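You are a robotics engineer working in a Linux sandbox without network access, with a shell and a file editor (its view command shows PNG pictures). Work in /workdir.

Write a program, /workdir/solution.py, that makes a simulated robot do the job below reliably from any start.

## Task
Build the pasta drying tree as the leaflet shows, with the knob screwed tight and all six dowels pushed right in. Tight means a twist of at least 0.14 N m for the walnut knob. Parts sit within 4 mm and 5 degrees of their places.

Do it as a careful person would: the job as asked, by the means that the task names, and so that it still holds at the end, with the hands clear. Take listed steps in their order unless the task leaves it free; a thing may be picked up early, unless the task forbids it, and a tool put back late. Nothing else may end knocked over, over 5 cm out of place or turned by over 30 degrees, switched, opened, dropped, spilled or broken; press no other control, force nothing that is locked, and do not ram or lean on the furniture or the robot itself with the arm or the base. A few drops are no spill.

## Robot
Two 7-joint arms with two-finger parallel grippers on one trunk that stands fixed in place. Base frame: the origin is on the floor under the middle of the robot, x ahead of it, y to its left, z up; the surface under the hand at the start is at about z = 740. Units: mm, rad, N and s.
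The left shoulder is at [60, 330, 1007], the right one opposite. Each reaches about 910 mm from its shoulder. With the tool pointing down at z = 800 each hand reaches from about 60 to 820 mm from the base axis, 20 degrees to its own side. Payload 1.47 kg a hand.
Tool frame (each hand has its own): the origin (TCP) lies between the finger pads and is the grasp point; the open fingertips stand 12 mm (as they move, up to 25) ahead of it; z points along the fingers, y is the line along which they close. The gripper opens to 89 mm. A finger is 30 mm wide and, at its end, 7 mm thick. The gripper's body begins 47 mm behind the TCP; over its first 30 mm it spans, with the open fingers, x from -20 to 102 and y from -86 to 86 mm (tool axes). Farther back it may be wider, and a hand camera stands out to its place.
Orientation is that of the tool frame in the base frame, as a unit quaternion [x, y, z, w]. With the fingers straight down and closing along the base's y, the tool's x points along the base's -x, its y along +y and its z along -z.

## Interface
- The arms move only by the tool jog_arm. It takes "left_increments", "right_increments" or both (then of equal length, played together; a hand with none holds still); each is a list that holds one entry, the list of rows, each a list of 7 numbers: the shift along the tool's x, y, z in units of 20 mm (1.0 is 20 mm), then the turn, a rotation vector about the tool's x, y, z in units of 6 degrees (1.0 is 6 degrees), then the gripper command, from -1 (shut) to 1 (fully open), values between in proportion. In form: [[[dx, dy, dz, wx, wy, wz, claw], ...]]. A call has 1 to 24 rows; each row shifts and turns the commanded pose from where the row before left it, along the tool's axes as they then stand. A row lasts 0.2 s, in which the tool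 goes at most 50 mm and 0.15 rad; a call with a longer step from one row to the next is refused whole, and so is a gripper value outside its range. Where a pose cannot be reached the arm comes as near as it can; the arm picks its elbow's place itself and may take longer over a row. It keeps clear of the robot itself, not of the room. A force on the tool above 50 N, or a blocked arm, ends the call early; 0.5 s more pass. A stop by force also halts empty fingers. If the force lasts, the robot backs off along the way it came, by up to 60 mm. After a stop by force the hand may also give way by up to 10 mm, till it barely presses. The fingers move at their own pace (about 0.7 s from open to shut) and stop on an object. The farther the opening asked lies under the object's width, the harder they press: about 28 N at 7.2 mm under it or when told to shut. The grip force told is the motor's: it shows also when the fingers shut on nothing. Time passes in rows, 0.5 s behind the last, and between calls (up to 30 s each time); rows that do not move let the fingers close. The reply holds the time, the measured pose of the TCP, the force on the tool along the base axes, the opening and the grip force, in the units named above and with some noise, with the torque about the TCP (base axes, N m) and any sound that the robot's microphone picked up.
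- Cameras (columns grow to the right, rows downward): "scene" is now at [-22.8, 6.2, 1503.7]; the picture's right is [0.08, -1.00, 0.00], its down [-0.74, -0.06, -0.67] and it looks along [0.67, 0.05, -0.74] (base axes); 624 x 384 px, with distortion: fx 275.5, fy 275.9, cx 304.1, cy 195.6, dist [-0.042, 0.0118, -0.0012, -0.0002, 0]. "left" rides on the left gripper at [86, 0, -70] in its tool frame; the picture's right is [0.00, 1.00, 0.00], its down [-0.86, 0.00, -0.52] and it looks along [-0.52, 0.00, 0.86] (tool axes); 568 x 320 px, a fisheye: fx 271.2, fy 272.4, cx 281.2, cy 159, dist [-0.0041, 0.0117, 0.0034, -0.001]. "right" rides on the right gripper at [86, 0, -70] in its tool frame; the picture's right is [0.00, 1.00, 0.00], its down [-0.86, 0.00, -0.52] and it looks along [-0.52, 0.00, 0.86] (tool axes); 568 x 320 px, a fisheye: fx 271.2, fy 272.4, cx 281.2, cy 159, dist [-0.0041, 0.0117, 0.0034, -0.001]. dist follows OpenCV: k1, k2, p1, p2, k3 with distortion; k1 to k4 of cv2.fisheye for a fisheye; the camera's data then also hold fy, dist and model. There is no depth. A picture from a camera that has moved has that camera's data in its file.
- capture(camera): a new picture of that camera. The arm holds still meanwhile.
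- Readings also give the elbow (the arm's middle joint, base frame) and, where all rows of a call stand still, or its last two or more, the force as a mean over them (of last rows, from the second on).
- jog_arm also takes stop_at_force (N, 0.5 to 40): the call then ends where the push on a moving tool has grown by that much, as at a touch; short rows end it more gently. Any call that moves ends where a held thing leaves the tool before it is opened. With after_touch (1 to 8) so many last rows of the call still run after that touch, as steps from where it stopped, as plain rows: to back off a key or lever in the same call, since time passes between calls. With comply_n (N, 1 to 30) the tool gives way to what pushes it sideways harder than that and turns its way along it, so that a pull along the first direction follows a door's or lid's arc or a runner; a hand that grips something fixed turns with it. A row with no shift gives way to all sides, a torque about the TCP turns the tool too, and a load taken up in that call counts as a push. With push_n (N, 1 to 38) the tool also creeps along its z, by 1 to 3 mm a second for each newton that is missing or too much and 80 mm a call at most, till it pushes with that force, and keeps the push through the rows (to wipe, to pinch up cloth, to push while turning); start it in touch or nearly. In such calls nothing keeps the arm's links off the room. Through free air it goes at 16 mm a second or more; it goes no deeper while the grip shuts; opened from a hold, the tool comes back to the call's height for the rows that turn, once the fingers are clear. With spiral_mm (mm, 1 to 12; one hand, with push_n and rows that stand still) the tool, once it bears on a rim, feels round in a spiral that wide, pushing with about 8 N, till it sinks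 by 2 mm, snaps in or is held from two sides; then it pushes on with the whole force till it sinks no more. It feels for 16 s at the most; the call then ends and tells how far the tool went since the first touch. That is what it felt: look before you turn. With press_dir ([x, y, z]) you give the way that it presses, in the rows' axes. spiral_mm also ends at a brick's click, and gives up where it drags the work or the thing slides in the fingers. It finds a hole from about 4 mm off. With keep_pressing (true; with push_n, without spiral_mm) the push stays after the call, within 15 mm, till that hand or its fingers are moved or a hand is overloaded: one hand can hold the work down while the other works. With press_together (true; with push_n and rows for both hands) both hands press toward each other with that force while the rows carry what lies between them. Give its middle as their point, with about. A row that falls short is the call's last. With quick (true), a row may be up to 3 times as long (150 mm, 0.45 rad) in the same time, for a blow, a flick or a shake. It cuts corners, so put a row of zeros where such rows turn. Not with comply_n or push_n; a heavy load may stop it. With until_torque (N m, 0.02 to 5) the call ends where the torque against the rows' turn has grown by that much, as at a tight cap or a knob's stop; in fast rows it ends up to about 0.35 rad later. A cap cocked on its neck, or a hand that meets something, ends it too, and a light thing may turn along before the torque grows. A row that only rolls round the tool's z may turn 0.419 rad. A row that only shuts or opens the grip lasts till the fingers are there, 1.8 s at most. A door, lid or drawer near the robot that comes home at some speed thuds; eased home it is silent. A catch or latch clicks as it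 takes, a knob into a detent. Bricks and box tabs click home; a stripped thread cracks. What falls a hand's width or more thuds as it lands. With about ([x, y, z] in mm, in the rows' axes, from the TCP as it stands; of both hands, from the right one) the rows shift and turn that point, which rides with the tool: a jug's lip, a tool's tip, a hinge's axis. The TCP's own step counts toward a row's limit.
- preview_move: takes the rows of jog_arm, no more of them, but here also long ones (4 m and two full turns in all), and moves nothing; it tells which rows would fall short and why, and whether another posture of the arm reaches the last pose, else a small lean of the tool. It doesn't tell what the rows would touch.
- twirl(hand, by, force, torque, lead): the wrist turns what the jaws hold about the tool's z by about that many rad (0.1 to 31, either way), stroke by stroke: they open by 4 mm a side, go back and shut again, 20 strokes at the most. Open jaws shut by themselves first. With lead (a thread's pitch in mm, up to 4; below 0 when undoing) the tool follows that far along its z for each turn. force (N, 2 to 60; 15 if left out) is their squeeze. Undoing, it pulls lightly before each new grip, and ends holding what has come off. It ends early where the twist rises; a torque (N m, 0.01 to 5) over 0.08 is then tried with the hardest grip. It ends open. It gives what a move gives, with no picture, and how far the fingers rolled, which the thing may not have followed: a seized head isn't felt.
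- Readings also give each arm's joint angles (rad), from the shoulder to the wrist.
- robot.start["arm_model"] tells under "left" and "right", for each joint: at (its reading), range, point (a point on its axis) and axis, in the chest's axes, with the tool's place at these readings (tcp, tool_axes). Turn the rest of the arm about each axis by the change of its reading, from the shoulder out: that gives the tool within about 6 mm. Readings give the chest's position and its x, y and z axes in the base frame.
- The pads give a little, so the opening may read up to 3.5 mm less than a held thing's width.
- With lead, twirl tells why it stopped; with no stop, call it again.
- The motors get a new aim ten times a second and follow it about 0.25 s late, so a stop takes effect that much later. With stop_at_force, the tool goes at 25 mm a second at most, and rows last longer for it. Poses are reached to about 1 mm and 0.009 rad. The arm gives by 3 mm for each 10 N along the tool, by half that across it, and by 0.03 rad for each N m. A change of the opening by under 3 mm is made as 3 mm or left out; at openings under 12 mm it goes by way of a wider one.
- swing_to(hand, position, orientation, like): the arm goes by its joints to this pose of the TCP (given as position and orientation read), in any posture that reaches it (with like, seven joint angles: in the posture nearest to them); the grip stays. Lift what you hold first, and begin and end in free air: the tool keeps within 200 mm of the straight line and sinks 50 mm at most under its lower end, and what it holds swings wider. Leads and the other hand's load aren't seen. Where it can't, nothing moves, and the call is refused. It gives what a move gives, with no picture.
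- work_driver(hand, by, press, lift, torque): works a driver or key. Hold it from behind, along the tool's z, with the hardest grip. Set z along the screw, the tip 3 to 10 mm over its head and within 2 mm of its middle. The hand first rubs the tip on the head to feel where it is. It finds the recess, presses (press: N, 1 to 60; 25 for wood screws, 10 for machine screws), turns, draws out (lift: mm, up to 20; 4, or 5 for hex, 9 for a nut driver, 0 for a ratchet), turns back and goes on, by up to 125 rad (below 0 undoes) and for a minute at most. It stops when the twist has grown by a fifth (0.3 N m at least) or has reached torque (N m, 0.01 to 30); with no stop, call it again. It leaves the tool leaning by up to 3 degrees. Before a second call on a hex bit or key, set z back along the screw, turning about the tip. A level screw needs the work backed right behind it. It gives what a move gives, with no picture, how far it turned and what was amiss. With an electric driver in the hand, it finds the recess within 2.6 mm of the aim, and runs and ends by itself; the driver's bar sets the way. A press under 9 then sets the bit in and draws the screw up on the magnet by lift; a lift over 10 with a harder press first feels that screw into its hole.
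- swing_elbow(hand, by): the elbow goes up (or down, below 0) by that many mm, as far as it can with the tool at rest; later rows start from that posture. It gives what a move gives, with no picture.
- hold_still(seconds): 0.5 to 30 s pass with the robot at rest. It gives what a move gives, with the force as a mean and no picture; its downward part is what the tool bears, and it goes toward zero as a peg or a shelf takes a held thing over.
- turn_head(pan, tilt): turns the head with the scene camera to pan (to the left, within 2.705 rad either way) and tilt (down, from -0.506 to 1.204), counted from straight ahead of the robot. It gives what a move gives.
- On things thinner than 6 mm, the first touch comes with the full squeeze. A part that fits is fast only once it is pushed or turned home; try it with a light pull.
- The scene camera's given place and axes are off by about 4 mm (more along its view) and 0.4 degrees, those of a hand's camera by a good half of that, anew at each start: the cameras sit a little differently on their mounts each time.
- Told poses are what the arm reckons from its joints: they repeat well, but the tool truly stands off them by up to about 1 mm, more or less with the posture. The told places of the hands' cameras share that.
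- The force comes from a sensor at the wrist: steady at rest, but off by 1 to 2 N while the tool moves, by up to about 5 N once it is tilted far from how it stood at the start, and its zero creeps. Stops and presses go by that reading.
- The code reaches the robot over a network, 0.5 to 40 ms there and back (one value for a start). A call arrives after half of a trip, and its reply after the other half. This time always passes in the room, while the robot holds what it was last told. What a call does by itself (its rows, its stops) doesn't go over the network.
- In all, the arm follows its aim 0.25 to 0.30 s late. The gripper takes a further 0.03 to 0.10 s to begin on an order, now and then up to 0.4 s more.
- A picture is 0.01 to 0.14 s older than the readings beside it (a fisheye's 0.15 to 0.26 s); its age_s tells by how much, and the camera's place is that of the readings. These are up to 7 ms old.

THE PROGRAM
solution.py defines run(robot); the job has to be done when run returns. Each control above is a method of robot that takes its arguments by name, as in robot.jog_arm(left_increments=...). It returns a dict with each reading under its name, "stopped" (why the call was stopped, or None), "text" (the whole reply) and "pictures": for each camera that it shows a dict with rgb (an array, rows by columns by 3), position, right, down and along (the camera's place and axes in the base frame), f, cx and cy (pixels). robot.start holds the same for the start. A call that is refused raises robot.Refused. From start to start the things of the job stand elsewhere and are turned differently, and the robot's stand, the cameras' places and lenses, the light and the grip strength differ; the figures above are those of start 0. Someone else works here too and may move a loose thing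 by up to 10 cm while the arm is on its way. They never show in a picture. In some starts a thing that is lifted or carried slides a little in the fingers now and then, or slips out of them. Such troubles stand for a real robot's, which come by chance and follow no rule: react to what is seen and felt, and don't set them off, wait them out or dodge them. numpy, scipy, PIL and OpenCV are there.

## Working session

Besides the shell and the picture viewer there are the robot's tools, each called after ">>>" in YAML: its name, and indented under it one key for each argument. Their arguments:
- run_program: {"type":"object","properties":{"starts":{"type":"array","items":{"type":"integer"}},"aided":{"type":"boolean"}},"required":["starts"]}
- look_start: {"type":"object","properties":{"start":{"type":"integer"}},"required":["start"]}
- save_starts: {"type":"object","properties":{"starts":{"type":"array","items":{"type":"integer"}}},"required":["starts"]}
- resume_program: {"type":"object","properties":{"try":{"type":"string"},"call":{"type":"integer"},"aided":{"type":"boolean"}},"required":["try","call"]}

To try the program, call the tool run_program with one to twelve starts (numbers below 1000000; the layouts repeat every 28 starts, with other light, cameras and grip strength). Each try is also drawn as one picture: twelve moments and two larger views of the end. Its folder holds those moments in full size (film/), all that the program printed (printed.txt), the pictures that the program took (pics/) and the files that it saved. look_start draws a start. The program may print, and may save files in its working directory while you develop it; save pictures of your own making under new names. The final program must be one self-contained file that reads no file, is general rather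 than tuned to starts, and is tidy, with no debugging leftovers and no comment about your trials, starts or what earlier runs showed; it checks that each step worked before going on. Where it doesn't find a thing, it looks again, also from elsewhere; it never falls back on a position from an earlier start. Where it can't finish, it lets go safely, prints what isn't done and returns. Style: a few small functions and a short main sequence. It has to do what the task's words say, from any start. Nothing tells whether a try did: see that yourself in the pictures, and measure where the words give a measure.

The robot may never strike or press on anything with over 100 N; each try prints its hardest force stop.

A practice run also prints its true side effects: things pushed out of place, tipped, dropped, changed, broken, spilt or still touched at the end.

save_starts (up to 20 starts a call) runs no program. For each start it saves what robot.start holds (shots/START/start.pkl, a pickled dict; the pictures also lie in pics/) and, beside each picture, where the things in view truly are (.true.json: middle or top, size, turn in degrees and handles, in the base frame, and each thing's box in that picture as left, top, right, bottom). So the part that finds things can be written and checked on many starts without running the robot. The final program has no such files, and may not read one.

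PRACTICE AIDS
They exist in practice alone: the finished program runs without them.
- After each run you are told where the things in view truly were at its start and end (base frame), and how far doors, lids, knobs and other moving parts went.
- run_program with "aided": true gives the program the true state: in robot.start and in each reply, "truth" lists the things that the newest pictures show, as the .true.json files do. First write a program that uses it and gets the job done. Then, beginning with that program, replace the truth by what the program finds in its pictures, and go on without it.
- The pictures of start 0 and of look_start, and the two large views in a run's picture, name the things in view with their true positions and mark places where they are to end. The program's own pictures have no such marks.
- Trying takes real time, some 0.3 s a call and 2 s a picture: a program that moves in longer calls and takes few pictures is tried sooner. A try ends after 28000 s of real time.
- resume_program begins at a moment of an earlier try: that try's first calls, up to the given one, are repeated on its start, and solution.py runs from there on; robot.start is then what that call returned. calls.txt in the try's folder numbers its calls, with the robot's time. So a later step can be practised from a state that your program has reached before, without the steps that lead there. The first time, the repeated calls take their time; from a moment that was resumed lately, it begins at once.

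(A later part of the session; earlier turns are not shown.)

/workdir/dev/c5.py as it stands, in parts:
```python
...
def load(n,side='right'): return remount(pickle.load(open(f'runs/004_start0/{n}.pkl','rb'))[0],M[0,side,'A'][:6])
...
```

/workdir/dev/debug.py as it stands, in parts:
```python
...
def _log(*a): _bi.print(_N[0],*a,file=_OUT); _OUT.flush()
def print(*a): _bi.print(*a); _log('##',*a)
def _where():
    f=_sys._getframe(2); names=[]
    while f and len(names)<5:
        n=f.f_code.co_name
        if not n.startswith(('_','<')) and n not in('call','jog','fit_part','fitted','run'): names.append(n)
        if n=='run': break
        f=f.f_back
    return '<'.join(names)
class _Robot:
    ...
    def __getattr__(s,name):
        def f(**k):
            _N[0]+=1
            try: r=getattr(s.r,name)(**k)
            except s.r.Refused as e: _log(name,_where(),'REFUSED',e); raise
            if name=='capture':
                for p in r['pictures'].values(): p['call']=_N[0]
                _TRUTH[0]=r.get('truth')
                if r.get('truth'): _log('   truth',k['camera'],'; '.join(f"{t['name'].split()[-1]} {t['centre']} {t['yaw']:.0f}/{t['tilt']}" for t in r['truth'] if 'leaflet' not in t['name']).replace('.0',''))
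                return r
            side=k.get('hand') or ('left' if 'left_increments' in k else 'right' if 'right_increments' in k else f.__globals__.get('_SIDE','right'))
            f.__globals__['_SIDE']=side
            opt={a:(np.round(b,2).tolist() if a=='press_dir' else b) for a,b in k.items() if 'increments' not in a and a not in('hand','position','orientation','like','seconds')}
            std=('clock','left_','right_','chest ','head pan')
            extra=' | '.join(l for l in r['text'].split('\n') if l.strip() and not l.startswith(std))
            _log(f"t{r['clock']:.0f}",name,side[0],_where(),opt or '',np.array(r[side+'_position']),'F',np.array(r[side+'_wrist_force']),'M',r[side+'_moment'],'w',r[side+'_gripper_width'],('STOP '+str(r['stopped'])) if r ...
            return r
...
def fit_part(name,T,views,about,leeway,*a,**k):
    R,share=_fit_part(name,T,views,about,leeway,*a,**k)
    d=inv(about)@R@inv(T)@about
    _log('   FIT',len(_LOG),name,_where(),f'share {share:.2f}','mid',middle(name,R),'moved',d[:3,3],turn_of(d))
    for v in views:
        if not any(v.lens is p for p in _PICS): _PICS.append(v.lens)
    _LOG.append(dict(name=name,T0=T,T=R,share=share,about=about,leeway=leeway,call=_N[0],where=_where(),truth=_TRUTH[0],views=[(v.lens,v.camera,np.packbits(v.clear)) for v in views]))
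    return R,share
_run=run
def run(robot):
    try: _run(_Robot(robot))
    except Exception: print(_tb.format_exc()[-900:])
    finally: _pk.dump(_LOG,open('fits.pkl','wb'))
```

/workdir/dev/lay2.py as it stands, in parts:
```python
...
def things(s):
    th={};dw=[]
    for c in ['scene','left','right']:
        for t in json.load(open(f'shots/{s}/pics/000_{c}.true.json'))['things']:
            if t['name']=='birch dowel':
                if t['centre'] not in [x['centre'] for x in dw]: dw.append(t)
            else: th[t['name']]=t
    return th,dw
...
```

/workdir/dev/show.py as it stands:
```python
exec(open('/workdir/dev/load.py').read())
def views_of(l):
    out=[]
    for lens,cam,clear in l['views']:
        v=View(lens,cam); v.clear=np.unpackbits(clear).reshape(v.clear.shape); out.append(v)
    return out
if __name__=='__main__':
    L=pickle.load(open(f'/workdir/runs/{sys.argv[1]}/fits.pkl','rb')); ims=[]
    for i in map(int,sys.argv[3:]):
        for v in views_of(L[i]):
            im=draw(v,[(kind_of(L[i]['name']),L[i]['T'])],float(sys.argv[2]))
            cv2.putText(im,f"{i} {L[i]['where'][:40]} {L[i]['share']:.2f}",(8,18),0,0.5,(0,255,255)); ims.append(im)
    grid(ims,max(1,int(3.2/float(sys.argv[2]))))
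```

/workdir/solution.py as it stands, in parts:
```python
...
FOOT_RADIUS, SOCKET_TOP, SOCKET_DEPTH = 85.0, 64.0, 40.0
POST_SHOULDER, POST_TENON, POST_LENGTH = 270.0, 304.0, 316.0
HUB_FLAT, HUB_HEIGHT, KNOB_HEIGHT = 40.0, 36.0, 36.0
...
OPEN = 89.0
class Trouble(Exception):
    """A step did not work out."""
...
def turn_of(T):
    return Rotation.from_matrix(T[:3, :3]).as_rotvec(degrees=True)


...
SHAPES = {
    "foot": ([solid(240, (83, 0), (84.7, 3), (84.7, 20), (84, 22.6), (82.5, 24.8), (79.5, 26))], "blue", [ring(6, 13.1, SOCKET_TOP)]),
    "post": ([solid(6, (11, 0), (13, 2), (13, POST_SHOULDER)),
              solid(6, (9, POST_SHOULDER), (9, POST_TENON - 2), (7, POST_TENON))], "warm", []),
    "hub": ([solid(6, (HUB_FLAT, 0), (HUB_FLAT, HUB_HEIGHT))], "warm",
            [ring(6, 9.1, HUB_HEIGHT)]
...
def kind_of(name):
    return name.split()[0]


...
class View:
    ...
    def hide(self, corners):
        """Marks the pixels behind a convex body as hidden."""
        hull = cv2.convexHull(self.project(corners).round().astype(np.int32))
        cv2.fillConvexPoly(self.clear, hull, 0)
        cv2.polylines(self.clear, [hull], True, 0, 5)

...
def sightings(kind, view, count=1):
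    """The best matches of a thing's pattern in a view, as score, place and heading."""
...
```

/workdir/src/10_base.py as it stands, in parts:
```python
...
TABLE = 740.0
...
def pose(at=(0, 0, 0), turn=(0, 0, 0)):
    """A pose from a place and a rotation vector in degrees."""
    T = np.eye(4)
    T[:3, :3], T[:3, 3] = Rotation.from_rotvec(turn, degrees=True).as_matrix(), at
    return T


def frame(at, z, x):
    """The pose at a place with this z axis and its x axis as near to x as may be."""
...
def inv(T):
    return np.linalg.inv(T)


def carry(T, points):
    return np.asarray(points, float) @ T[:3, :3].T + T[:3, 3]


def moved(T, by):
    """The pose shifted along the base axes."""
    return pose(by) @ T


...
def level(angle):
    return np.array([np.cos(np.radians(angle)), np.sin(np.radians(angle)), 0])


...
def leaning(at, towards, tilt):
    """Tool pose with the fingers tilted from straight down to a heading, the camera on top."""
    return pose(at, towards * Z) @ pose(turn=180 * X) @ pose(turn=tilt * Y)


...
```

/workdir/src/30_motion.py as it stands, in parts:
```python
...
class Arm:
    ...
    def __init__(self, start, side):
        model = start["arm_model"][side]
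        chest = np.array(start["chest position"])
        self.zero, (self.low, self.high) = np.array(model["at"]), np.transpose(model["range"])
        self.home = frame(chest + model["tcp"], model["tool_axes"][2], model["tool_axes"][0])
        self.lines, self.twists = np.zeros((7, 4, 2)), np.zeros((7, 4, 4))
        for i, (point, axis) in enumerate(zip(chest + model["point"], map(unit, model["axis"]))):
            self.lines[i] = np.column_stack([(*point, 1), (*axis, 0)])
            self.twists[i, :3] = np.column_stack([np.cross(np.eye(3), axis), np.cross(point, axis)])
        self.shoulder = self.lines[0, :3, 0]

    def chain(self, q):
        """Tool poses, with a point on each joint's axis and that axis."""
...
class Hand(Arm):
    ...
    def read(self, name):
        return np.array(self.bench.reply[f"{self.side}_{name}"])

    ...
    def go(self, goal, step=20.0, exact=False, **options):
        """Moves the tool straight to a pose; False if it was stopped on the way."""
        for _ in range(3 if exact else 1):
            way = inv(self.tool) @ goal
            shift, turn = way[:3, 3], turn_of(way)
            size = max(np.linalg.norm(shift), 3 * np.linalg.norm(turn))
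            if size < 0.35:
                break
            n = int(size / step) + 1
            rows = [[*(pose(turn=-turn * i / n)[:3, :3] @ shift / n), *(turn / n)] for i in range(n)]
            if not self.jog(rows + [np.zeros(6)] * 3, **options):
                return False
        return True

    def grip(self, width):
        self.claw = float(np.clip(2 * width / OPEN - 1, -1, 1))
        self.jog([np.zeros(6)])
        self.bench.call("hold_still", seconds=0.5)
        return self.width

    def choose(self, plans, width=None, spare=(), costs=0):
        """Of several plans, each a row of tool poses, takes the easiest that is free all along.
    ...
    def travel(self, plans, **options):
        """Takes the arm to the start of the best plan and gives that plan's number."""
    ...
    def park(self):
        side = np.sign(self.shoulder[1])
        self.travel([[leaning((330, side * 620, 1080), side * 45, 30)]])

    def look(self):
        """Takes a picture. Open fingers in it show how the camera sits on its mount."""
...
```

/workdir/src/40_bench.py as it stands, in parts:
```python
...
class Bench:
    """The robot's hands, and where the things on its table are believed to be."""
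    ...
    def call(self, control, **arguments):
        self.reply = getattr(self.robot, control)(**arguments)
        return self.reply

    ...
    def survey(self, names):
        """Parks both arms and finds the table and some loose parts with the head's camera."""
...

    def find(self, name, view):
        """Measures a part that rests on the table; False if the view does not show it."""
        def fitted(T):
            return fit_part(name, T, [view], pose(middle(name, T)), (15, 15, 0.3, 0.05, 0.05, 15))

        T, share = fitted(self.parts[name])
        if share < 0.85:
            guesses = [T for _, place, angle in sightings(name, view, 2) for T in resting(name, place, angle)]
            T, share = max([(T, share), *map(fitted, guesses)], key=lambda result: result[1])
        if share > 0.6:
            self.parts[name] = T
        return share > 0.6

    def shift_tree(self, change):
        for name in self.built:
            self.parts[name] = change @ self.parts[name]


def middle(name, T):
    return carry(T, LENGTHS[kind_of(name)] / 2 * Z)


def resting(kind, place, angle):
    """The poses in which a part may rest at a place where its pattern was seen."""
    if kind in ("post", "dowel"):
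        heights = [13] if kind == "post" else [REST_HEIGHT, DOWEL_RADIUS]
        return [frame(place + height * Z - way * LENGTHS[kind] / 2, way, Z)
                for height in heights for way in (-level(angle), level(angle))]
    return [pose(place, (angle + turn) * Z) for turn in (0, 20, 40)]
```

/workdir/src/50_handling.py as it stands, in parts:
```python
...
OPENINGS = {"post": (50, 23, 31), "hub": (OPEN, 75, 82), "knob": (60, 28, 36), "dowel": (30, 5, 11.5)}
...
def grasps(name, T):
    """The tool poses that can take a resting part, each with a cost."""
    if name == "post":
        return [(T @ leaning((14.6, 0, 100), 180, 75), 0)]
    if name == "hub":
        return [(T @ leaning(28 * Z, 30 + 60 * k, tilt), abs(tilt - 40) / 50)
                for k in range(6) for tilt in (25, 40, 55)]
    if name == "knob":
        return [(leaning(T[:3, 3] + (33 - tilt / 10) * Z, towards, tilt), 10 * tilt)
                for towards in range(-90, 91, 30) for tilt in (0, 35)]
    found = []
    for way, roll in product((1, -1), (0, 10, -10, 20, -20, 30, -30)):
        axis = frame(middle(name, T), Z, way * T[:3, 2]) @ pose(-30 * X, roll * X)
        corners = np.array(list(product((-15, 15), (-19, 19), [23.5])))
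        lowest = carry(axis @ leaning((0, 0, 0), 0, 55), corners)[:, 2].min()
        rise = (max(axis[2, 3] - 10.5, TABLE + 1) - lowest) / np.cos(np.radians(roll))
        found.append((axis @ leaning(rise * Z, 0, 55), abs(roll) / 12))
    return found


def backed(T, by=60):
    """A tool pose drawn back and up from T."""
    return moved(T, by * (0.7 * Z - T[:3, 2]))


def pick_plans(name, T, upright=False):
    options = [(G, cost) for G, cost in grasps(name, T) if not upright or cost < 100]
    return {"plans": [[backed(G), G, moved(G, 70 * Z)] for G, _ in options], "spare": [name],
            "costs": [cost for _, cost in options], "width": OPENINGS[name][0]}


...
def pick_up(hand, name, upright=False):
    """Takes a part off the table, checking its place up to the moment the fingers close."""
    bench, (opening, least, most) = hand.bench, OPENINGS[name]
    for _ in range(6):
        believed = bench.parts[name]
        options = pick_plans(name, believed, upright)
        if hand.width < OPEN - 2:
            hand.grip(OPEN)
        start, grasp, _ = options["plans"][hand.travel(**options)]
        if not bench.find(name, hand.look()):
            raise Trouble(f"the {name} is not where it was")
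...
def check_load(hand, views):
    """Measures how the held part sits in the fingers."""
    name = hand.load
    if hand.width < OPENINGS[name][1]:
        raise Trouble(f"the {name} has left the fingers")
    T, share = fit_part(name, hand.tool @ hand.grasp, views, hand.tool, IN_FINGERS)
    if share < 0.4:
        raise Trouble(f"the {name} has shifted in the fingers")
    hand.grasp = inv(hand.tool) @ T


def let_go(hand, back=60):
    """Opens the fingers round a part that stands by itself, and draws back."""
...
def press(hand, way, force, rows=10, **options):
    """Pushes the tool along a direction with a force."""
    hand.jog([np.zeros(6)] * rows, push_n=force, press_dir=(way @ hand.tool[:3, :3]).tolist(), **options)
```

View /workdir/dev/a.png

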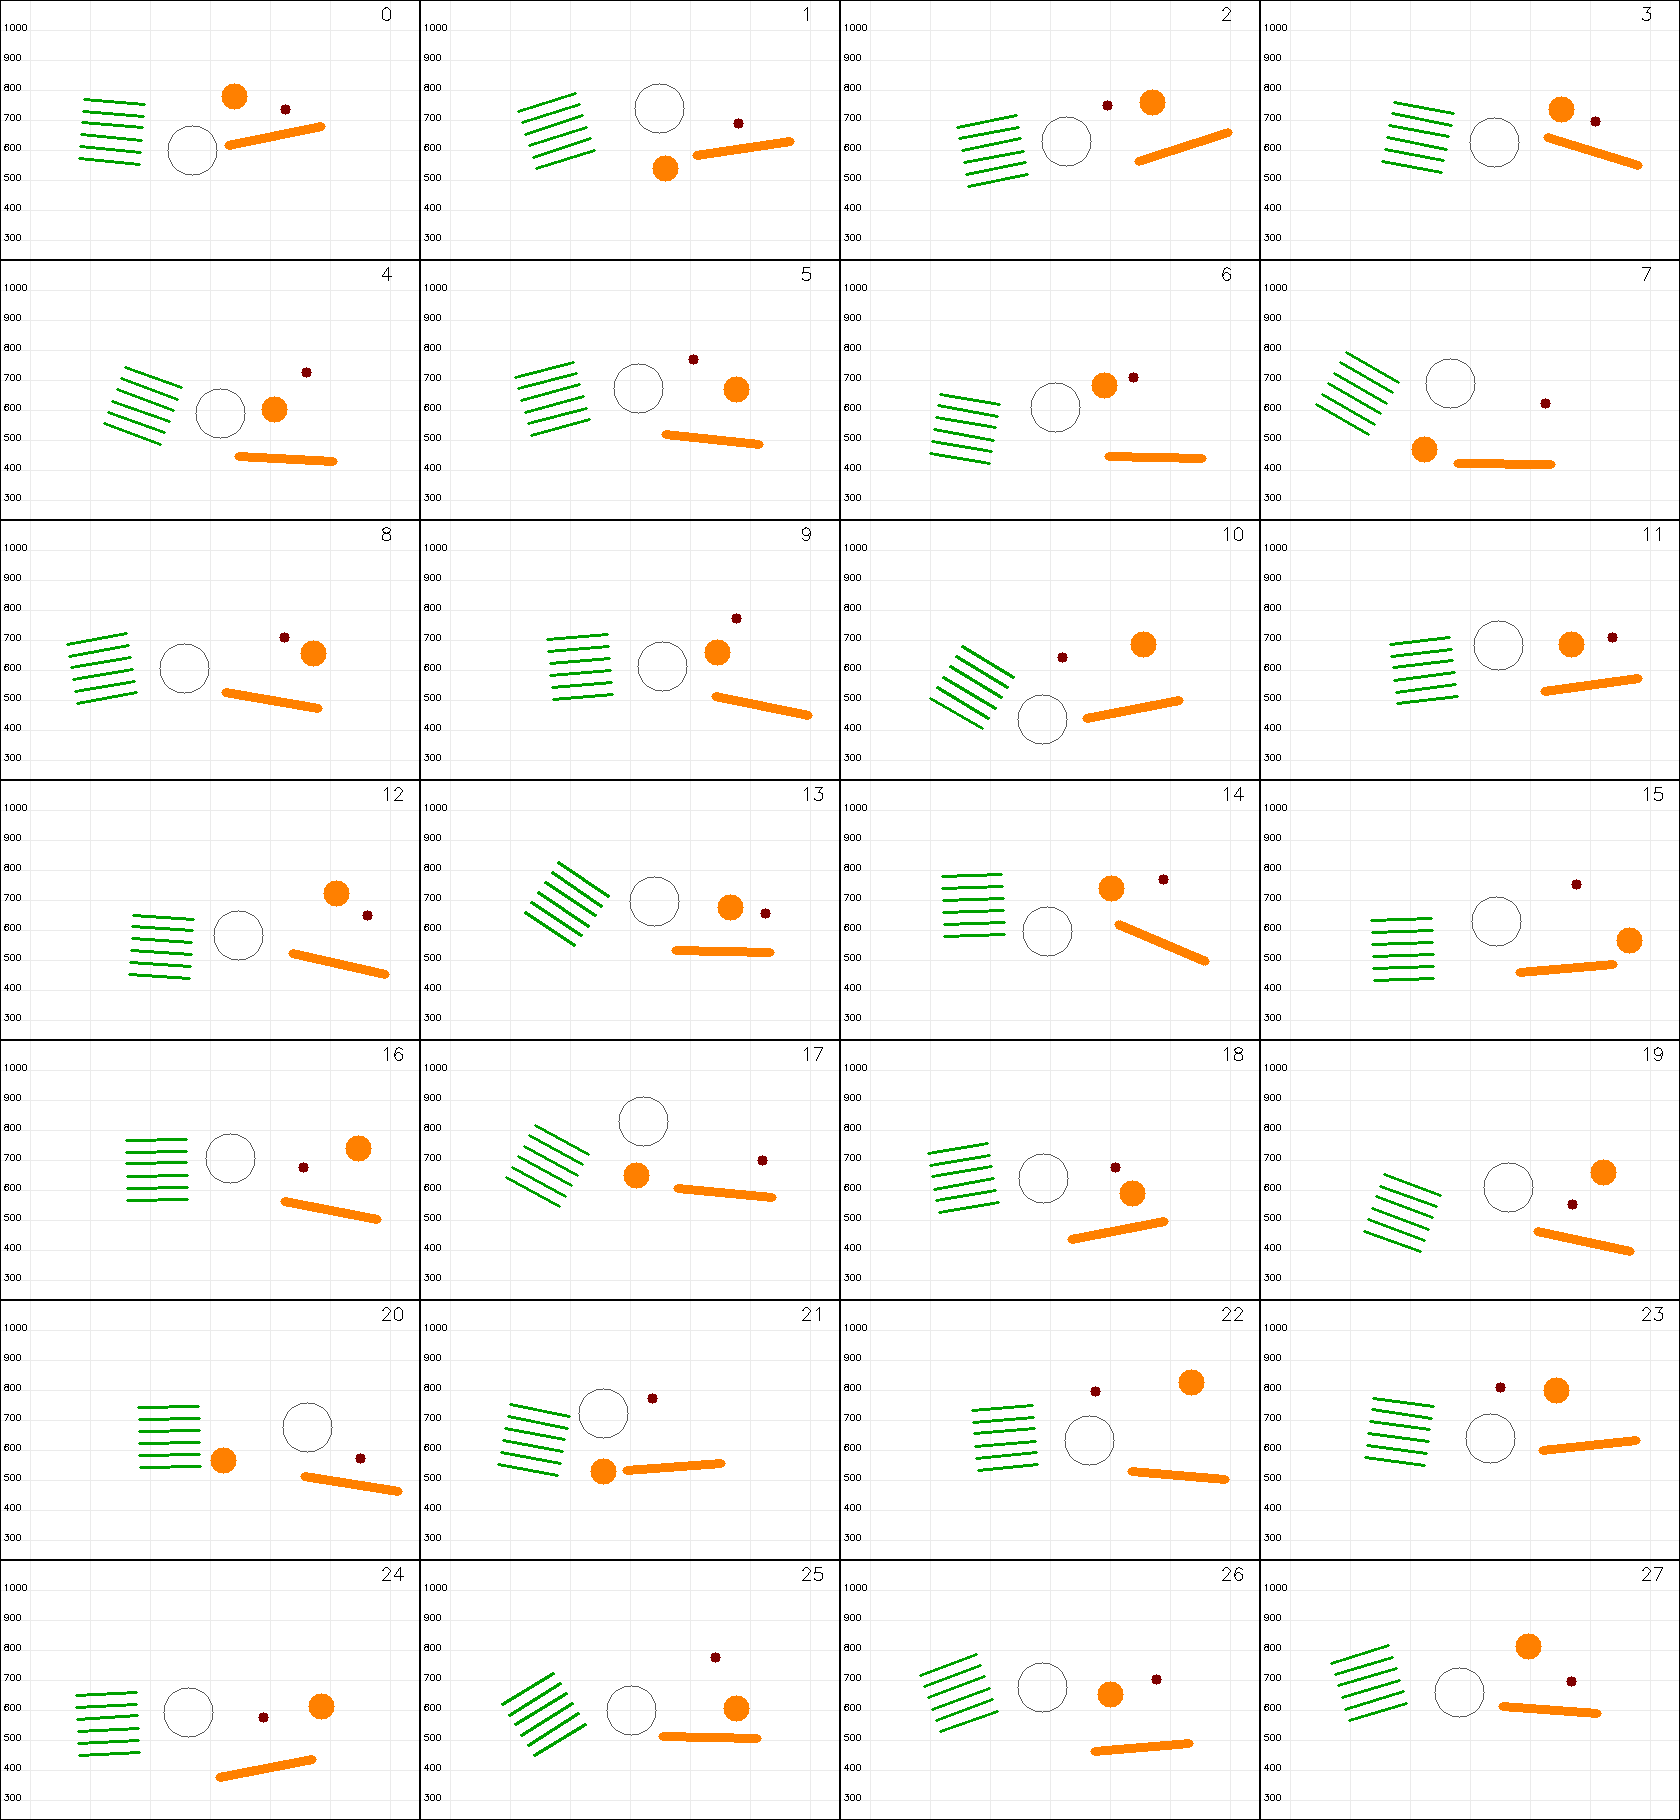

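View /workdir/start0/pics/000_scene.png

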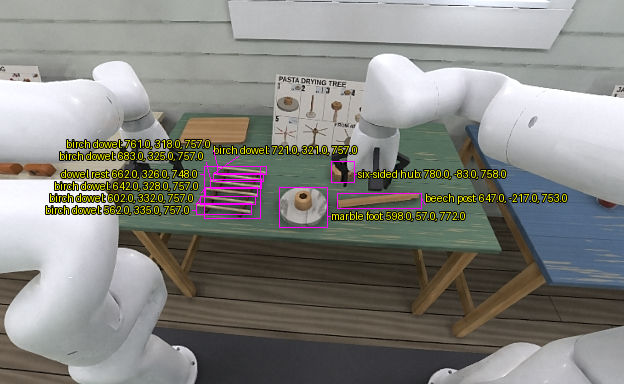

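```bash
cd /workdir && cat > dev/mock.py <<'EOF'
exec(open('/workdir/dev/load.py').read())
sys.path.insert(0,'/workdir/dev')
from lay2 import things
class Fake:
    def __init__(s,n): s.start=pickle.load(open(f'/workdir/shots/{n}/start.pkl','rb'))
def truth_parts(n):
    th,dw=things(n); P={}
    for key,name in (('foot','marble foot'),('hub','six-sided hub'),('knob','walnut knob')):
        t=th[name]; P[key]=pose((*t['centre'][:2],TABLE),t['yaw']*Z)
    t=th['beech post']; way=level(t['yaw']); way=way if way[1]<0 else -way
    P['post']=frame(np.array(t['centre'])-158*way,way,Z)
    dw=sorted(dw,key=lambda t:t['centre'][0])
    for i,t in enumerate(dw):
        way=level(t['yaw']+90); P[f'dowel {i}']=frame(np.array(t['centre'])-100*way,way,Z)
    return P
def parked(n):
    b=Bench(Fake(n)); b.reply=dict(b.reply); b.leaflet=pose((1000,0,TABLE))
    for h in (b.left,b.right):
        s=np.sign(h.shoulder[1]); G=leaning((330,s*620,1080),s*45,30)
        set_q(h,h.choose([[G]])[1])
    return b
def set_q(h,q):
    T=h.chain(q[None])[0][0]; r=h.bench.reply
    r[h.side+'_joint angles']=q.tolist(); r[h.side+'_position']=T[:3,3].tolist(); r[h.side+'_orientation']=Rotation.from_matrix(T[:3,:3]).as_quat().tolist()
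EOF
cat > dev/t7.py <<'EOF'
exec(open('/workdir/dev/mock.py').read())
b=parked(0); h=b.left
T,p,a=h.chain(np.array([h.read('joint angles')])); print(carry(inv(T[0]),p[0][4:])); print(h.low,h.high)
print(np.linalg.norm(np.diff(p[0],axis=0),axis=1))
for n in range(28):
    b=parked(n); P=truth_parts(n); h=b.left; out=[]
    b.parts={k:v for k,v in P.items() if 'dowel' in k}
    for i in range(6):
        name=f'dowel {i}'
        if name not in P: continue
        op=grasps(name,P[name]); plans=[[backed(G),G,moved(G,70*Z)] for G,_ in op]
        c=h.choose(plans,width=30,spare=[name],costs=[c for _,c in op])
        m=middle(name,P[name])
        out.append(f"{m[0]:.0f},{m[1]:.0f}:"+('--' if c is None else f"{'LR'[int(op[c[0]][0][1,2]<0)]}{op[c[0]][1]*12:.0f}"))
        del b.parts[name]
    print(n,'  '.join(out))
EOF
python dev/t7.py
```

```text
[[ -75.84   -5.46 -246.8 ]
 [ -75.84   -5.46 -246.8 ]
 [   0.     -0.01 -149.8 ]]
[-3.05 -2.02 -3.05 -0.05 -3.05 -1.66 -3.05] [3.05 2.06 3.05 3.16 3.05 3.11 3.05]
[  0.   292.97  52.55 351.13   0.   123.25]
0 562,335:R0  602,332:R0  642,328:R0  683,325:L0  721,321:L0  761,318:L10
1 569,215:R0  607,227:R0  645,239:R0  684,252:R0  721,264:R0  759,276:R0
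2 499,172:R0  538,180:R0  577,187:R0  618,195:R0  656,202:R0  695,209:R0
3 544,193:R0  583,185:R0  622,177:R0  663,169:R0  701,161:R0  740,153:R10
4 520,258:R0  558,244:R0  595,230:L0  634,215:L0  670,202:L0  708,188:L0
5 541,233:R0  580,243:R0  618,253:R0  658,264:R0  696,274:R0  734,284:R0
6 438,300:L0  478,294:R0  517,287:R0  558,280:R0  596,273:R0  635,266:R0
7 568,425:L0  603,405:L0  637,386:L0  673,365:L0  707,346:L0  742,326:L0
8 506,342:R0  545,349:R0  585,356:R0  625,364:R0  663,371:R0  703,378:R0
9 510,157:R0  550,160:R0  590,164:R0  631,167:R0  669,171:R0  709,174:R0
10 455,311:L0  489,290:L0  523,269:L0  559,247:L0  592,227:L0  626,206:L0
11 499,142:R0  538,147:R0  578,152:R0  619,157:R0  657,161:R0  697,166:R0
12 444,169:R0  484,166:R0  524,163:R0  565,160:R0  604,157:R0  643,154:R0
13 603,267:L0  636,244:L0  669,222:L0  703,199:L0  735,177:L0  768,154:L0
14 581,251:R0  621,253:R0  661,255:R0  702,256:R0  741,258:R0  781,260:R10
15 435,220:R0  475,221:R0  515,223:R0  556,225:R0  595,226:R0  635,228:R0
16 568,175:R0  608,176:R0  648,176:R0  690,177:R0  728,177:R0  768,178:R10
17 592,323:L0  627,304:L0  662,284:L0  698,264:L0  732,246:L0  767,227:L0
18 541,271:R0  581,279:R0  620,286:R0  661,293:R0  699,300:R0  738,307:R0
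19 429,259:L0  467,245:L0  504,232:R0  543,218:R0  579,205:R0  617,191:R0
20 543,133:R0  583,134:R0  623,134:R0  664,135:R0  703,136:R0  743,137:R0
21 534,339:L0  574,331:R0  613,323:L0  654,316:L0  692,308:L0  731,301:L0
22 542,140:R0  582,144:R0  621,148:R0  663,152:R0  701,155:R0  741,159:R0
23 561,250:R0  601,244:R0  641,239:R0  681,233:R0  720,227:R10  759,222:R20
24 454,335:R0  494,337:R0  534,339:R0  575,342:R0  614,344:R0  654,346:R0
25 500,234:R0  534,255:R0  568,276:R0  603,298:R0  636,318:R0  670,339:R0
26 562,270:R0  600,284:R0  637,297:R0  676,311:R0  713,324:R0  750,338:R0
27 594,306:R0  632,318:R0  670,330:R0  710,342:R0  747,354:R0  785,366:R10
```

```bash
cd /workdir && python - <<'EOF'
import re
def sub(f,a,b):
    s=open(f).read(); assert a in s,(f,a); open(f,'w').write(s.replace(a,b))
sub('src/30_motion.py','for _ in range(3 if exact else 1):','for tolerance in (0.2, 1.0)[:1 + exact]:')
sub('src/30_motion.py','if size < 0.35:','if size < tolerance:')
s=open('src/40_bench.py').read()
a=s.index('    def find(self'); b=s.index('def middle(')
s=s[:a]+'''    def find(self, name, view):
        """Measures a part that rests on the table or in the tree; False if the view does not show it."""
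        def fitted(T):
            return fit_part(name, T, [view], pose(middle(name, T)), (15, 15, 0.3, 0.05, 0.05, 15))

        believed = self.parts[name]
        T, share = fitted(believed)
        if share < 0.8:
            if name in self.built[1:]:
                guesses = [believed @ pose(8 * level(90 * k), turn * Z) for k in range(4) for turn in (-15, 15)]
            else:
                guesses = [T for _, place, angle in sightings(kind_of(name), view, 2)
                           for T in resting(kind_of(name), place, angle)]
            T, share = max([(T, share), *map(fitted, guesses)], key=lambda result: result[1])
        if share > 0.55:
            self.move(name, T)
        return share > 0.55

    def move(self, name, T):
        """Notes a part's new pose; a part of the tree takes the others along."""
        change = T @ inv(self.parts[name])
        for other in self.built if name in self.built else [name]:
            self.parts[other] = change @ self.parts[other]


'''+s[b:]
open('src/40_bench.py','w').write(s)
sub('src/50_handling.py','''30 + 60 * k, tilt), abs(tilt - 40) / 50)
                for k in range(6) for tilt in (25, 40, 55)]''','''30 + 60 * k, tilt), abs(tilt - 50) / 20)
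                for k in range(6) for tilt in (35, 50, 60)]''')
sub('src/50_handling.py','"width": OPENINGS[name][0]}','"width": OPENINGS[kind_of(name)][0]}')
sub('src/50_handling.py','hand.bench, OPENINGS[name]','hand.bench, OPENINGS[kind_of(name)]')
sub('src/50_handling.py','if hand.width < OPENINGS[name][1]:','if hand.width < OPENINGS[kind_of(name)][1]:')
sub('src/50_handling.py','''        axis = frame(middle(name, T), Z, way * T[:3, 2]) @ pose(-30 * X, roll * X)
''','''        axis = frame(middle(name, T), Z, way * T[:3, 2]) @ pose(-30 * X, roll * X)
''')
EOF
cat > src/60_steps.py <<'EOF'


# ---------------------------------------------------------------- the steps

# For each part: what it sits on, how high, how deep it goes on, and from where its seat is seen.
SEATS = {"post": ("foot", SOCKET_TOP - SOCKET_DEPTH, SOCKET_DEPTH, (-110, 70, 110)),
         "hub": ("post", POST_SHOULDER, POST_LENGTH - POST_SHOULDER, (-105, 30, 5)),
         "knob": ("hub", HUB_HEIGHT, 10, (-75, 0, 25))}


def hold_over(hand, name):
    """Brings the held part just over its seat, lined up by the hand's camera. Gives the seat's pose."""
    bench, (below, height, depth, viewpoint) = hand.bench, SEATS[name]
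    tool = lambda seat, up: bench.parts[below] @ pose(up * Z) @ seat @ inv(hand.grasp)
    for _ in range(4):
        seats = [pose(height * Z, turn * Z) for turn in range(0, 360, 30 if name == "knob" else 60)] * 2
        plans = []
        for i, seat in enumerate(seats):
            T = tool(seat, 0)
            aside = np.multiply(viewpoint, (1, 1 if i < len(seats) / 2 else -1, 1))
            plans.append([moved(T, carry(frame((0, 0, 0), Z, T[:3, 0] + T[:3, 2]), aside)), tool(seat, depth + 20), T])
        seat = seats[hand.travel(plans, spare=bench.built)]
        view, believed = hand.look(), bench.parts[below]
        check_load(hand, [view])
        for corners in SHAPES[name][0]:
            view.hide(carry(hand.tool @ hand.grasp, corners))
        if not bench.find(below, view):
            raise Trouble(f"the {below} is not where it was")
        if change(below, believed, bench.parts[below]) < 12:
            break
    hand.go(moved(hand.tool, max(0, tool(seat, depth + 20)[2, 3] - hand.tool[2, 3]) * Z))
    hand.go(tool(seat, depth + 20))
    check_load(hand, [hand.look()])
    hand.go(tool(seat, depth + 4), step=8, exact=True)
    return bench.parts[below] @ seat


def push_on(bench, name):
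    """Fits the post into the foot, or the hub onto the post."""
    hand = bench.right
    if hand.load != name:
        pick_up(hand, name)
    seat = hold_over(hand, name)
    press(hand, -Z, 20, spiral_mm=4)
    bench.call("hold_still", seconds=0.6)
    print("SEAT", name, (inv(seat) @ hand.tool @ hand.grasp)[:3, 3], turn_of(inv(seat) @ hand.tool @ hand.grasp))
    let_go(hand)
    bench.parts[name] = seat
    bench.built.append(name)


def slide_tree(bench, spot):
    """Slides the foot to a spot, holding the post low down."""
    hand, post = bench.left, bench.parts["post"]
    way = (spot - post[:3, 3]) * (1, 1, 0)
    shifts = [pose(spot, turn * Z) @ pose(way - spot) for turn in (0, 20, -20, 40, -40)]
    options = [(leaning(70 * Z, towards, 72) @ pose(-8 * Z), shift)
               for towards in range(30, 390, 60) for shift in shifts]
    plans = [[post @ G @ pose(-90 * Z), post @ G, shift @ post @ G, shift @ post @ G @ pose(-90 * Z)]
             for G, shift in options]
    grasp, shift = options[hand.travel(plans, spare=bench.built, width=60)]
    bench.find("foot", hand.look())
    hand.grip(60)
    hand.go(bench.parts["post"] @ grasp, exact=True, stop_at_force=7)
    hand.grip(0)
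    hand.go(shift @ post @ grasp, step=8)
    bench.move("post", hand.tool @ inv(grasp))
    hand.grip(60)
    hand.go(hand.tool @ pose(-90 * Z))
    hand.grip(OPEN)
    bench.find("foot", hand.look())


def screw_knob(bench):
    hand = bench.right
    seat = hold_over(hand, "knob")
    press(hand, -Z, 6)
    print("SEAT knob", (inv(seat) @ hand.tool @ hand.grasp)[:3, 3])
    for _ in range(3):
        reply = bench.call("twirl", hand="right", by=31, force=15, torque=0.2, lead=1.0)
        print("SEAT knob", (inv(seat) @ hand.tool @ hand.grasp)[:3, 3])
        if reply["stopped"]:
            break
    let_go(hand)
    bench.parts["knob"] = seat
    bench.built.append("knob")


def start(bench):
    bench.survey(["foot", "post", "hub", "knob", "rest"])


def fetch_knob(bench):
    pick_up(bench.right, "knob", upright=True)
    bench.right.park()


def run(robot):
    bench = Bench(robot)
    for step, *arguments in [(start,), (push_on, "post"), (push_on, "hub"), (fetch_knob,),
                             (slide_tree, np.array([550, -180, 0])), (screw_knob,)]:
        insist(bench, step, *arguments)


def insist(bench, step, *arguments):
    step(bench, *arguments)
EOF
python - <<'EOF'
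s=open('/workdir/dev/debug.py').read()
s=s.replace("l.strip() and not l.startswith(std))","l.strip() and not l.startswith(std) and 'joints allow a turn' not in l)")
s=s.replace("if not n.startswith(('_','<')) and n not in('call','jog','fit_part','fitted','run')","if not n.startswith(('_','<')) and n not in('call','jog','fit_part','fitted','run','insist')")
s=s.replace("_run=run\n",'''_insist=insist; _STEP=[0]; _STATES={}
def _state(bench):
    d={k:v for k,v in vars(bench).items() if k not in('robot','reply','left','right')}
    return _pk.dumps((d,[{k:v for k,v in vars(h).items() if k!='bench'} for h in(bench.left,bench.right)]))
def insist(bench,step,*a,**k):
    i=_STEP[0]; _STEP[0]+=1
    if _RESUME:
        if i<_RESUME[0]: return
        if i==_RESUME[0]:
            d,hs=_pk.loads(_RESUME[2]); vars(bench).update(d)
            for h,v in zip((bench.left,bench.right),hs): vars(h).update(v)
    _STATES[i]=(i,_N[0],_state(bench)); _pk.dump(_STATES,open('states.pkl','wb'))
    _log('== STEP',i,step.__name__,*[x for x in a if isinstance(x,(str,int))])
    return _insist(bench,step,*a,**k)
_run=run
''')
s=s.replace("    try: _run(_Robot(robot))","    if _RESUME:\n        _N[0]=_RESUME[1]; robot.start={**_pk.loads(_RESUME[3]),**robot.start}\n    try: _run(_Robot(robot))")
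open('/workdir/dev/debug.py','w').write(s)
EOF
cat > mk.sh <<'EOF'
#!/bin/sh
# ./mk.sh | ./mk.sh final | ./mk.sh RUN STEP
cd /workdir; cat src/*.py > solution.py
if [ "$1" != final ]; then
python - "$@" >> solution.py <<'PY'
import sys,pickle
if len(sys.argv)>2:
    i,n,state=pickle.load(open(f'runs/{sys.argv[1]}/states.pkl','rb'))[int(sys.argv[2])]
    st=pickle.load(open(f"shots/{int(sys.argv[1].split('start')[1])%28}/start.pkl",'rb'))
    st={k:st[k] for k in('arm_model','chest position')}
    print('\n_RESUME='+repr((i,n,state,pickle.dumps(st)))); print('resume at call',n,file=sys.stderr)
else: print('\n_RESUME=None')
PY
cat dev/debug.py >> solution.py; fi
python -m py_compile solution.py; wc -l solution.py
EOF
cat > dev/lg <<'EOF'
#!/bin/sh
# dev/lg RUN [from] [to]
awk -v a=${2:-0} -v b=${3:-99999} '($1+0>=a && $1+0<=b) || $1 !~ /^[0-9]+$/' /workdir/runs/$1/log.txt | grep -v "swing_to.* w [0-9.]* *$" | grep -v "hold_still . \(grip\|travel\)" | grep -v "${SKIP:-   truth}" | cut -c1-${W:-250}
EOF
chmod +x dev/lg; ./mk.sh
```

```text
987 solution.py
```

>>> run_program:
  starts: [2]
  aided: true

```text
start 2: the program ran to its end; ended at 104 s after 69 calls; force stops 0; side effects: tree hub is still touched; picture: runs/010_start2/film.png
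truly, at the start (base frame, mm): marble foot middle [627.0, -56.0, 772.0], turned -87.0 degrees; beech post middle [610.0, -445.0, 753.0], turned 108.0 degrees; six-sided hub middle [760.0, -340.0, 758.0], turned 20.0 degrees; birch dowel middle [499.0, 172.0, 757.0], turned 11.0 degrees; birch dowel middle [538.0, 180.0, 757.0], turned 11.0 degrees; birch dowel middle [577.0, 187.0, 757.0], turned 11.0 degrees; birch dowel middle [618.0, 195.0, 757.0], turned -169.0 degrees; birch dowel middle [656.0, 202.0, 757.0], turned 11.0 degrees; birch dowel middle [695.0, 209.0, 757.0], turned 11.0 degrees; walnut knob middle [748.0, -191.0, 758.0], turned 55.0 degrees; dowel rest middle [598.0, 191.0, 748.0], turned -79.0 degrees
truly, at the end (base frame, mm): marble foot middle [700.0, 24.0, 772.0], turned -76.0 degrees; beech post middle [829.0, -127.0, 753.0], turned 9.0 degrees; six-sided hub middle [586.0, -157.0, 1056.0], turned 113.0 degrees; birch dowel middle [499.0, 172.0, 757.0], turned 11.0 degrees; birch dowel middle [538.0, 180.0, 757.0], turned 11.0 degrees; birch dowel middle [577.0, 187.0, 757.0], turned 11.0 degrees; birch dowel middle [618.0, 195.0, 757.0], turned -169.0 degrees; birch dowel middle [656.0, 206.0, 757.0], turned 11.0 degrees; birch dowel middle [695.0, 209.0, 757.0], turned 11.0 degrees; walnut knob middle [748.0, -191.0, 758.0], turned 55.0 degrees
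SEAT post [ 3.4  3.2 38.5] [-0.6  0.6 -0.3]
Traceback (most recent call last):
  File "solution.py", line 985, in run
    try: _run(_Robot(robot))
         ~~~~^^^^^^^^^^^^^^^
  File "solution.py", line 915, in run
    insist(bench, step, *arguments)
    ~~~~~~^^^^^^^^^^^^^^^^^^^^^^^^^
  File "solution.py", line 980, in insist
    return _insist(bench,step,*a,**k)
  File "solution.py", line 919, in insist
    step(bench, *arguments)
    ~~~~^^^^^^^^^^^^^^^^^^^
  File "solution.py", line 856, in push_on
    seat = hold_over(hand, name)
  File "solution.py", line 841, in hold_over
    raise Trouble(f"the {below} is not where it was")
<run_path>.Trouble: the post is not where it was
```

```bash
cd /workdir && dev/lg 010_start2 0 50; grep truth runs/010_start2/log.txt | cut -c1-150
```

```text
0 == STEP 0 start
12 t16 turn_head r survey<start {'pan': 0, 'tilt': 0.85} [ 330.1 -620.1 1079.8] F [-0.1  0.1 -0.7] M [-0.05, -0.05, 0.01] w 88.7  
13 == STEP 1 push_on post
17    FIT 0 post find<pick_up<push_on share 1.00 mid [ 610.4 -446.   753.1] moved [12.9 -6.   0.1] [ 0.  -0.   0.2]
20    FIT 1 post find<pick_up<push_on share 1.00 mid [ 610.1 -445.6  753.2] moved [-0.4  0.4  0.1] [ 0.  0. -0.]
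21 t28 jog_arm r grip<pick_up<push_on  [ 597.3 -405.8  867.8] F [-0.3  0.   0.4] M [-0.02, -0.04, -0.01] w 50.0  
23 t30 jog_arm r go<pick_up<push_on  [ 593.5 -396.2  809.7] F [-0.2  0.1  0.5] M [-0.04, -0.04, 0.0] w 50.0  
24 t33 jog_arm r go<pick_up<push_on {'stop_at_force': 7} [ 592.7 -390.4  767.8] F [-0.6  0.6  0.9] M [-0.11, -0.09, -0.01] w 50.0  
25    FIT 2 post find<pick_up<push_on share 0.99 mid [ 610.5 -446.6  753.2] moved [ 0.4 -1.  -0. ] [-0.  -0.  -0.1]
26 t34 jog_arm r grip<pick_up<push_on  [ 593.3 -390.2  768.3] F [-0.1  0.5  2.4] M [-0.07, -0.12, 0.01] w 30.0  
28 t38 jog_arm r go<pick_up<push_on  [ 592.3 -390.8  837.5] F [ 0.   0.2 -1.1] M [0.02, 0.02, -0.01] w 30.0  
29    FIT 3 post check_load<pick_up<push_on share 0.99 mid [ 609.9 -445.8  822.1] moved [-1.1 -1.1  0.7] [0.4 0.3 0.2]
33    FIT 4 post check_load<hold_over<push_on share 0.99 mid [ 504.3   -1.4 1030.9] moved [-0.8 -0.   0.3] [-0.1  0.  -0. ]
33    FIT 5 foot find<hold_over<push_on share 0.82 mid [628.3 -57.1 772. ] moved [8.3 5.4 0. ] [ 0.  -0.  -6.4]
34 t45 jog_arm r go<hold_over<push_on  [622.3 -42.2 925.7] F [ 0.6 -0.1 -2.8] M [-0.18, -0.05, -0.06] w 30.0  
35    FIT 6 post check_load<hold_over<push_on share 0.85 mid [628.6 -56.7 982.2] moved [-0.2 -0.   0.1] [0. 0. 0.]
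36 t47 jog_arm r go<hold_over<push_on  [622.5 -43.2 909.2] F [ 0.9  0.  -3. ] M [-0.22, -0.06, -0.12] w 30.0  
37 t64 jog_arm r press<push_on {'push_n': 20, 'press_dir': [-0.96, -0.0, 0.27], 'spiral_mm': 4} [616.6 -40.5 903.7] F [6.5 0.4 6.3] M [-0.23, -0.62, -0.04] w 30.0  the right tool went since the first touch: [-5.7, 2.5, -0.5]
38 t65 hold_still r push_on  [616.5 -40.4 903.7] F [6.5 0.4 6.4] M [-0.21, -0.6, -0.03] w 30.0  
38 ## SEAT post [ 3.4  3.2 38.5] [-0.6  0.6 -0.3]
39 t67 jog_arm r grip<let_go<push_on  [616.5 -40.1 903.5] F [ 0.1  0.  -1.6] M [-0.22, -0.06, -0.09] w 52.1  
41 t70 jog_arm r go<let_go<push_on  [590.6  13.5 953.9] F [ 0.5 -0.2 -2.1] M [-0.23, -0.09, -0.06] w 51.7  
41 == STEP 2 push_on hub
42 t72 jog_arm r grip<pick_up<push_on  [590.5  13.5 953.9] F [ 0.3  0.  -1.9] M [-0.23, -0.09, -0.05] w 88.7  
49    FIT 7 hub find<pick_up<push_on share 0.93 mid [ 761.3 -340.4  757.8] moved [13.8  2.1 -0.2] [-0.  -0.  19.4]
  File "solution.py", line 985, in run
    try: _run(_Robot(robot))
         ~~~~^^^^^^^^^^^^^^^
  File "solution.py", line 915, in run
    insist(bench, step, *arguments)
    ~~~~~~^^^^^^^^^^^^^^^^^^^^^^^^^
  File "solution.py", line 980, in insist
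    return _insist(bench,step,*a,**k)
  File "solution.py", line 919, in insist
    step(bench, *arguments)
    ~~~~^^^^^^^^^^^^^^^^^^^
  File "solution.py", line 856, in push_on
    seat = hold_over(hand, name)
  File "solution.py", line 841, in hold_over
    raise Trouble(f"the {below} is not where it was")
<run_path>.Trouble: the post is not where it was

13    truth scene foot [627, -56, 772] -87/0; post [610, -445, 753] 108/90; hub [760, -340, 758] 20/0; dowel [499, 172, 757] 11/90; dowel [538, 180, 7
17    truth right foot [627, -56, 772] -87/0; post [610, -445, 753] 108/90; hub [760, -340, 758] 20/0; dowel [499, 172, 757] 11/90; dowel [538, 180, 7
20    truth right foot [627, -56, 772] -87/0; post [610, -445, 753] 108/90; hub [760, -340, 758] 20/0; dowel [499, 172, 757] 11/90; dowel [538, 180, 7
25    truth right foot [627, -56, 772] -87/0; post [610, -445, 753] 108/90; hub [760, -340, 758] 20/0; dowel [499, 172, 757] 11/90; dowel [538, 180, 7
29    truth right foot [627, -56, 772] -87/0; post [610, -445, 822] -173/90; hub [760, -340, 758] 20/0; dowel [499, 172, 757] 11/90; dowel [538, 180, 
33    truth right foot [627, -56, 772] -87/0; post [504, -1, 1030] -61/0; hub [760, -340, 758] 20/0; dowel [499, 172, 757] 11/90; dowel [538, 180, 757
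35    truth right foot [627, -56, 772] -87/0; post [628, -56, 982] -67/0; hub [760, -340, 758] 20/0; dowel [499, 172, 757] 11/90; dowel [538, 180, 757
49    truth right foot [700, 24, 772] -76/0; post [829, -127, 753] 9/90; hub [760, -340, 758] 20/0; dowel [499, 172, 757] 11/90; dowel [538, 180, 757]
55    truth right foot [700, 24, 772] -76/0; post [829, -127, 753] 9/90; hub [760, -340, 758] 20/0; dowel [499, 172, 757] 11/90; dowel [538, 180, 757]
60    truth right foot [700, 24, 772] -76/0; post [829, -127, 753] 9/90; hub [760, -340, 758] 20/0; dowel [499, 172, 757] 11/90; dowel [538, 180, 757]
64    truth right foot [700, 24, 772] -76/0; post [829, -127, 753] 9/90; hub [760, -340, 828] 19/0; dowel [499, 172, 757] 11/90; dowel [538, 180, 757]
69    truth right foot [700, 24, 772] -76/0; post [829, -127, 753] 9/90; hub [586, -157, 1056] 113/2; dowel [499, 172, 757] 11/90; dowel [538, 180, 75
```

View /workdir/runs/010_start2/film.png

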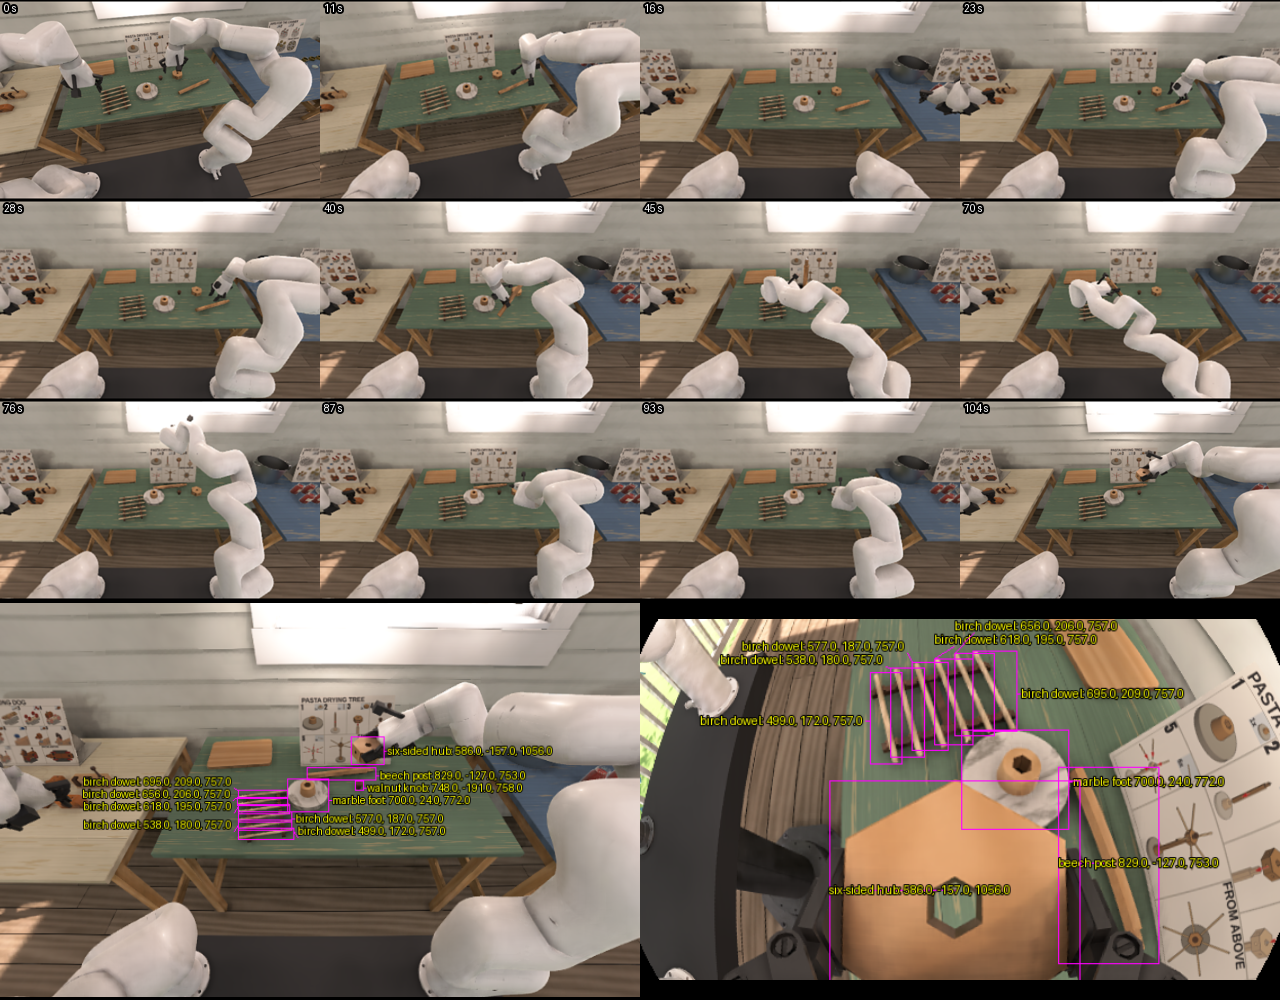

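```bash
cd /workdir && sed -n '/^41 /,/^50 /p' runs/010_start2/log.txt | grep -v truth | cut -c1-200; grep -n "^3[0-9]\|^4[0-9]" runs/010_start2/calls.txt | cut -c1-420 | sed -n 8,20p; python dev/show.py 010_start2 2 4 5 6; ls runs/010_start2/film
```

```text
41 t70 jog_arm r go<let_go<push_on  [590.6  13.5 953.9] F [ 0.5 -0.2 -2.1] M [-0.23, -0.09, -0.06] w 51.7  
41 == STEP 2 push_on hub
42 t72 jog_arm r grip<pick_up<push_on  [590.5  13.5 953.9] F [ 0.3  0.  -1.9] M [-0.23, -0.09, -0.05] w 88.7  
43 t73 hold_still r grip<pick_up<push_on  [590.5  13.4 953.9] F [ 0.4  0.1 -1.8] M [-0.23, -0.09, -0.06] w 88.7  
44 t74 swing_to r travel<pick_up<push_on  [643.5 115.2 950.7] F [-4.3 -8.3  2. ] M [-1.78, 0.4, -1.04] w 89.1  
45 t76 swing_to r travel<pick_up<push_on  [ 847.1 -185.6 1194.5] F [ 0.2  0.1 -1.5] M [-0.13, -0.18, -0.04] w 88.7  
46 t77 swing_to r travel<pick_up<push_on  [ 829.4 -254.6 1026.7] F [-0.7  0.1 -1.2] M [-0.08, -0.18, 0.03] w 88.7  
47 t79 swing_to r travel<pick_up<push_on  [ 707.1 -319.3  848.6] F [-0.2  0.4 -1. ] M [-0.09, -0.13, -0.03] w 88.7  
48 t80 hold_still r travel<pick_up<push_on  [ 707.2 -319.1  848.9] F [-0.3  0.3 -1. ] M [-0.09, -0.14, -0.03] w 88.7  
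49    FIT 7 hub find<pick_up<push_on share 0.93 mid [ 761.3 -340.4  757.8] moved [13.8  2.1 -0.2] [-0.  -0.  19.4]
50 t81 swing_to r travel<pick_up<push_on  [ 687.5 -263.2  816.1] F [-0.7  0.2 -0.6] M [-0.04, -0.14, -0.01] w 88.7  
37:37 64.3 s jog_arm
38:38 65.4 s hold_still
39:39 66.8 s jog_arm
40:40 67.8 s hold_still
41:41 70.3 s jog_arm
42:42 71.6 s jog_arm
43:43 72.6 s hold_still
44:44 74.3 s swing_to
45:45 75.8 s swing_to
46:46 77.2 s swing_to
47:47 78.6 s swing_to
48:48 79.7 s hold_still
49:49 79.7 s capture
00_0s.png
01_11s.png
02_16s.png
03_23s.png
04_28s.png
05_40s.png
06_45s.png
07_70s.png
08_76s.png
09_87s.png
10_93s.png
11_104s.png
```

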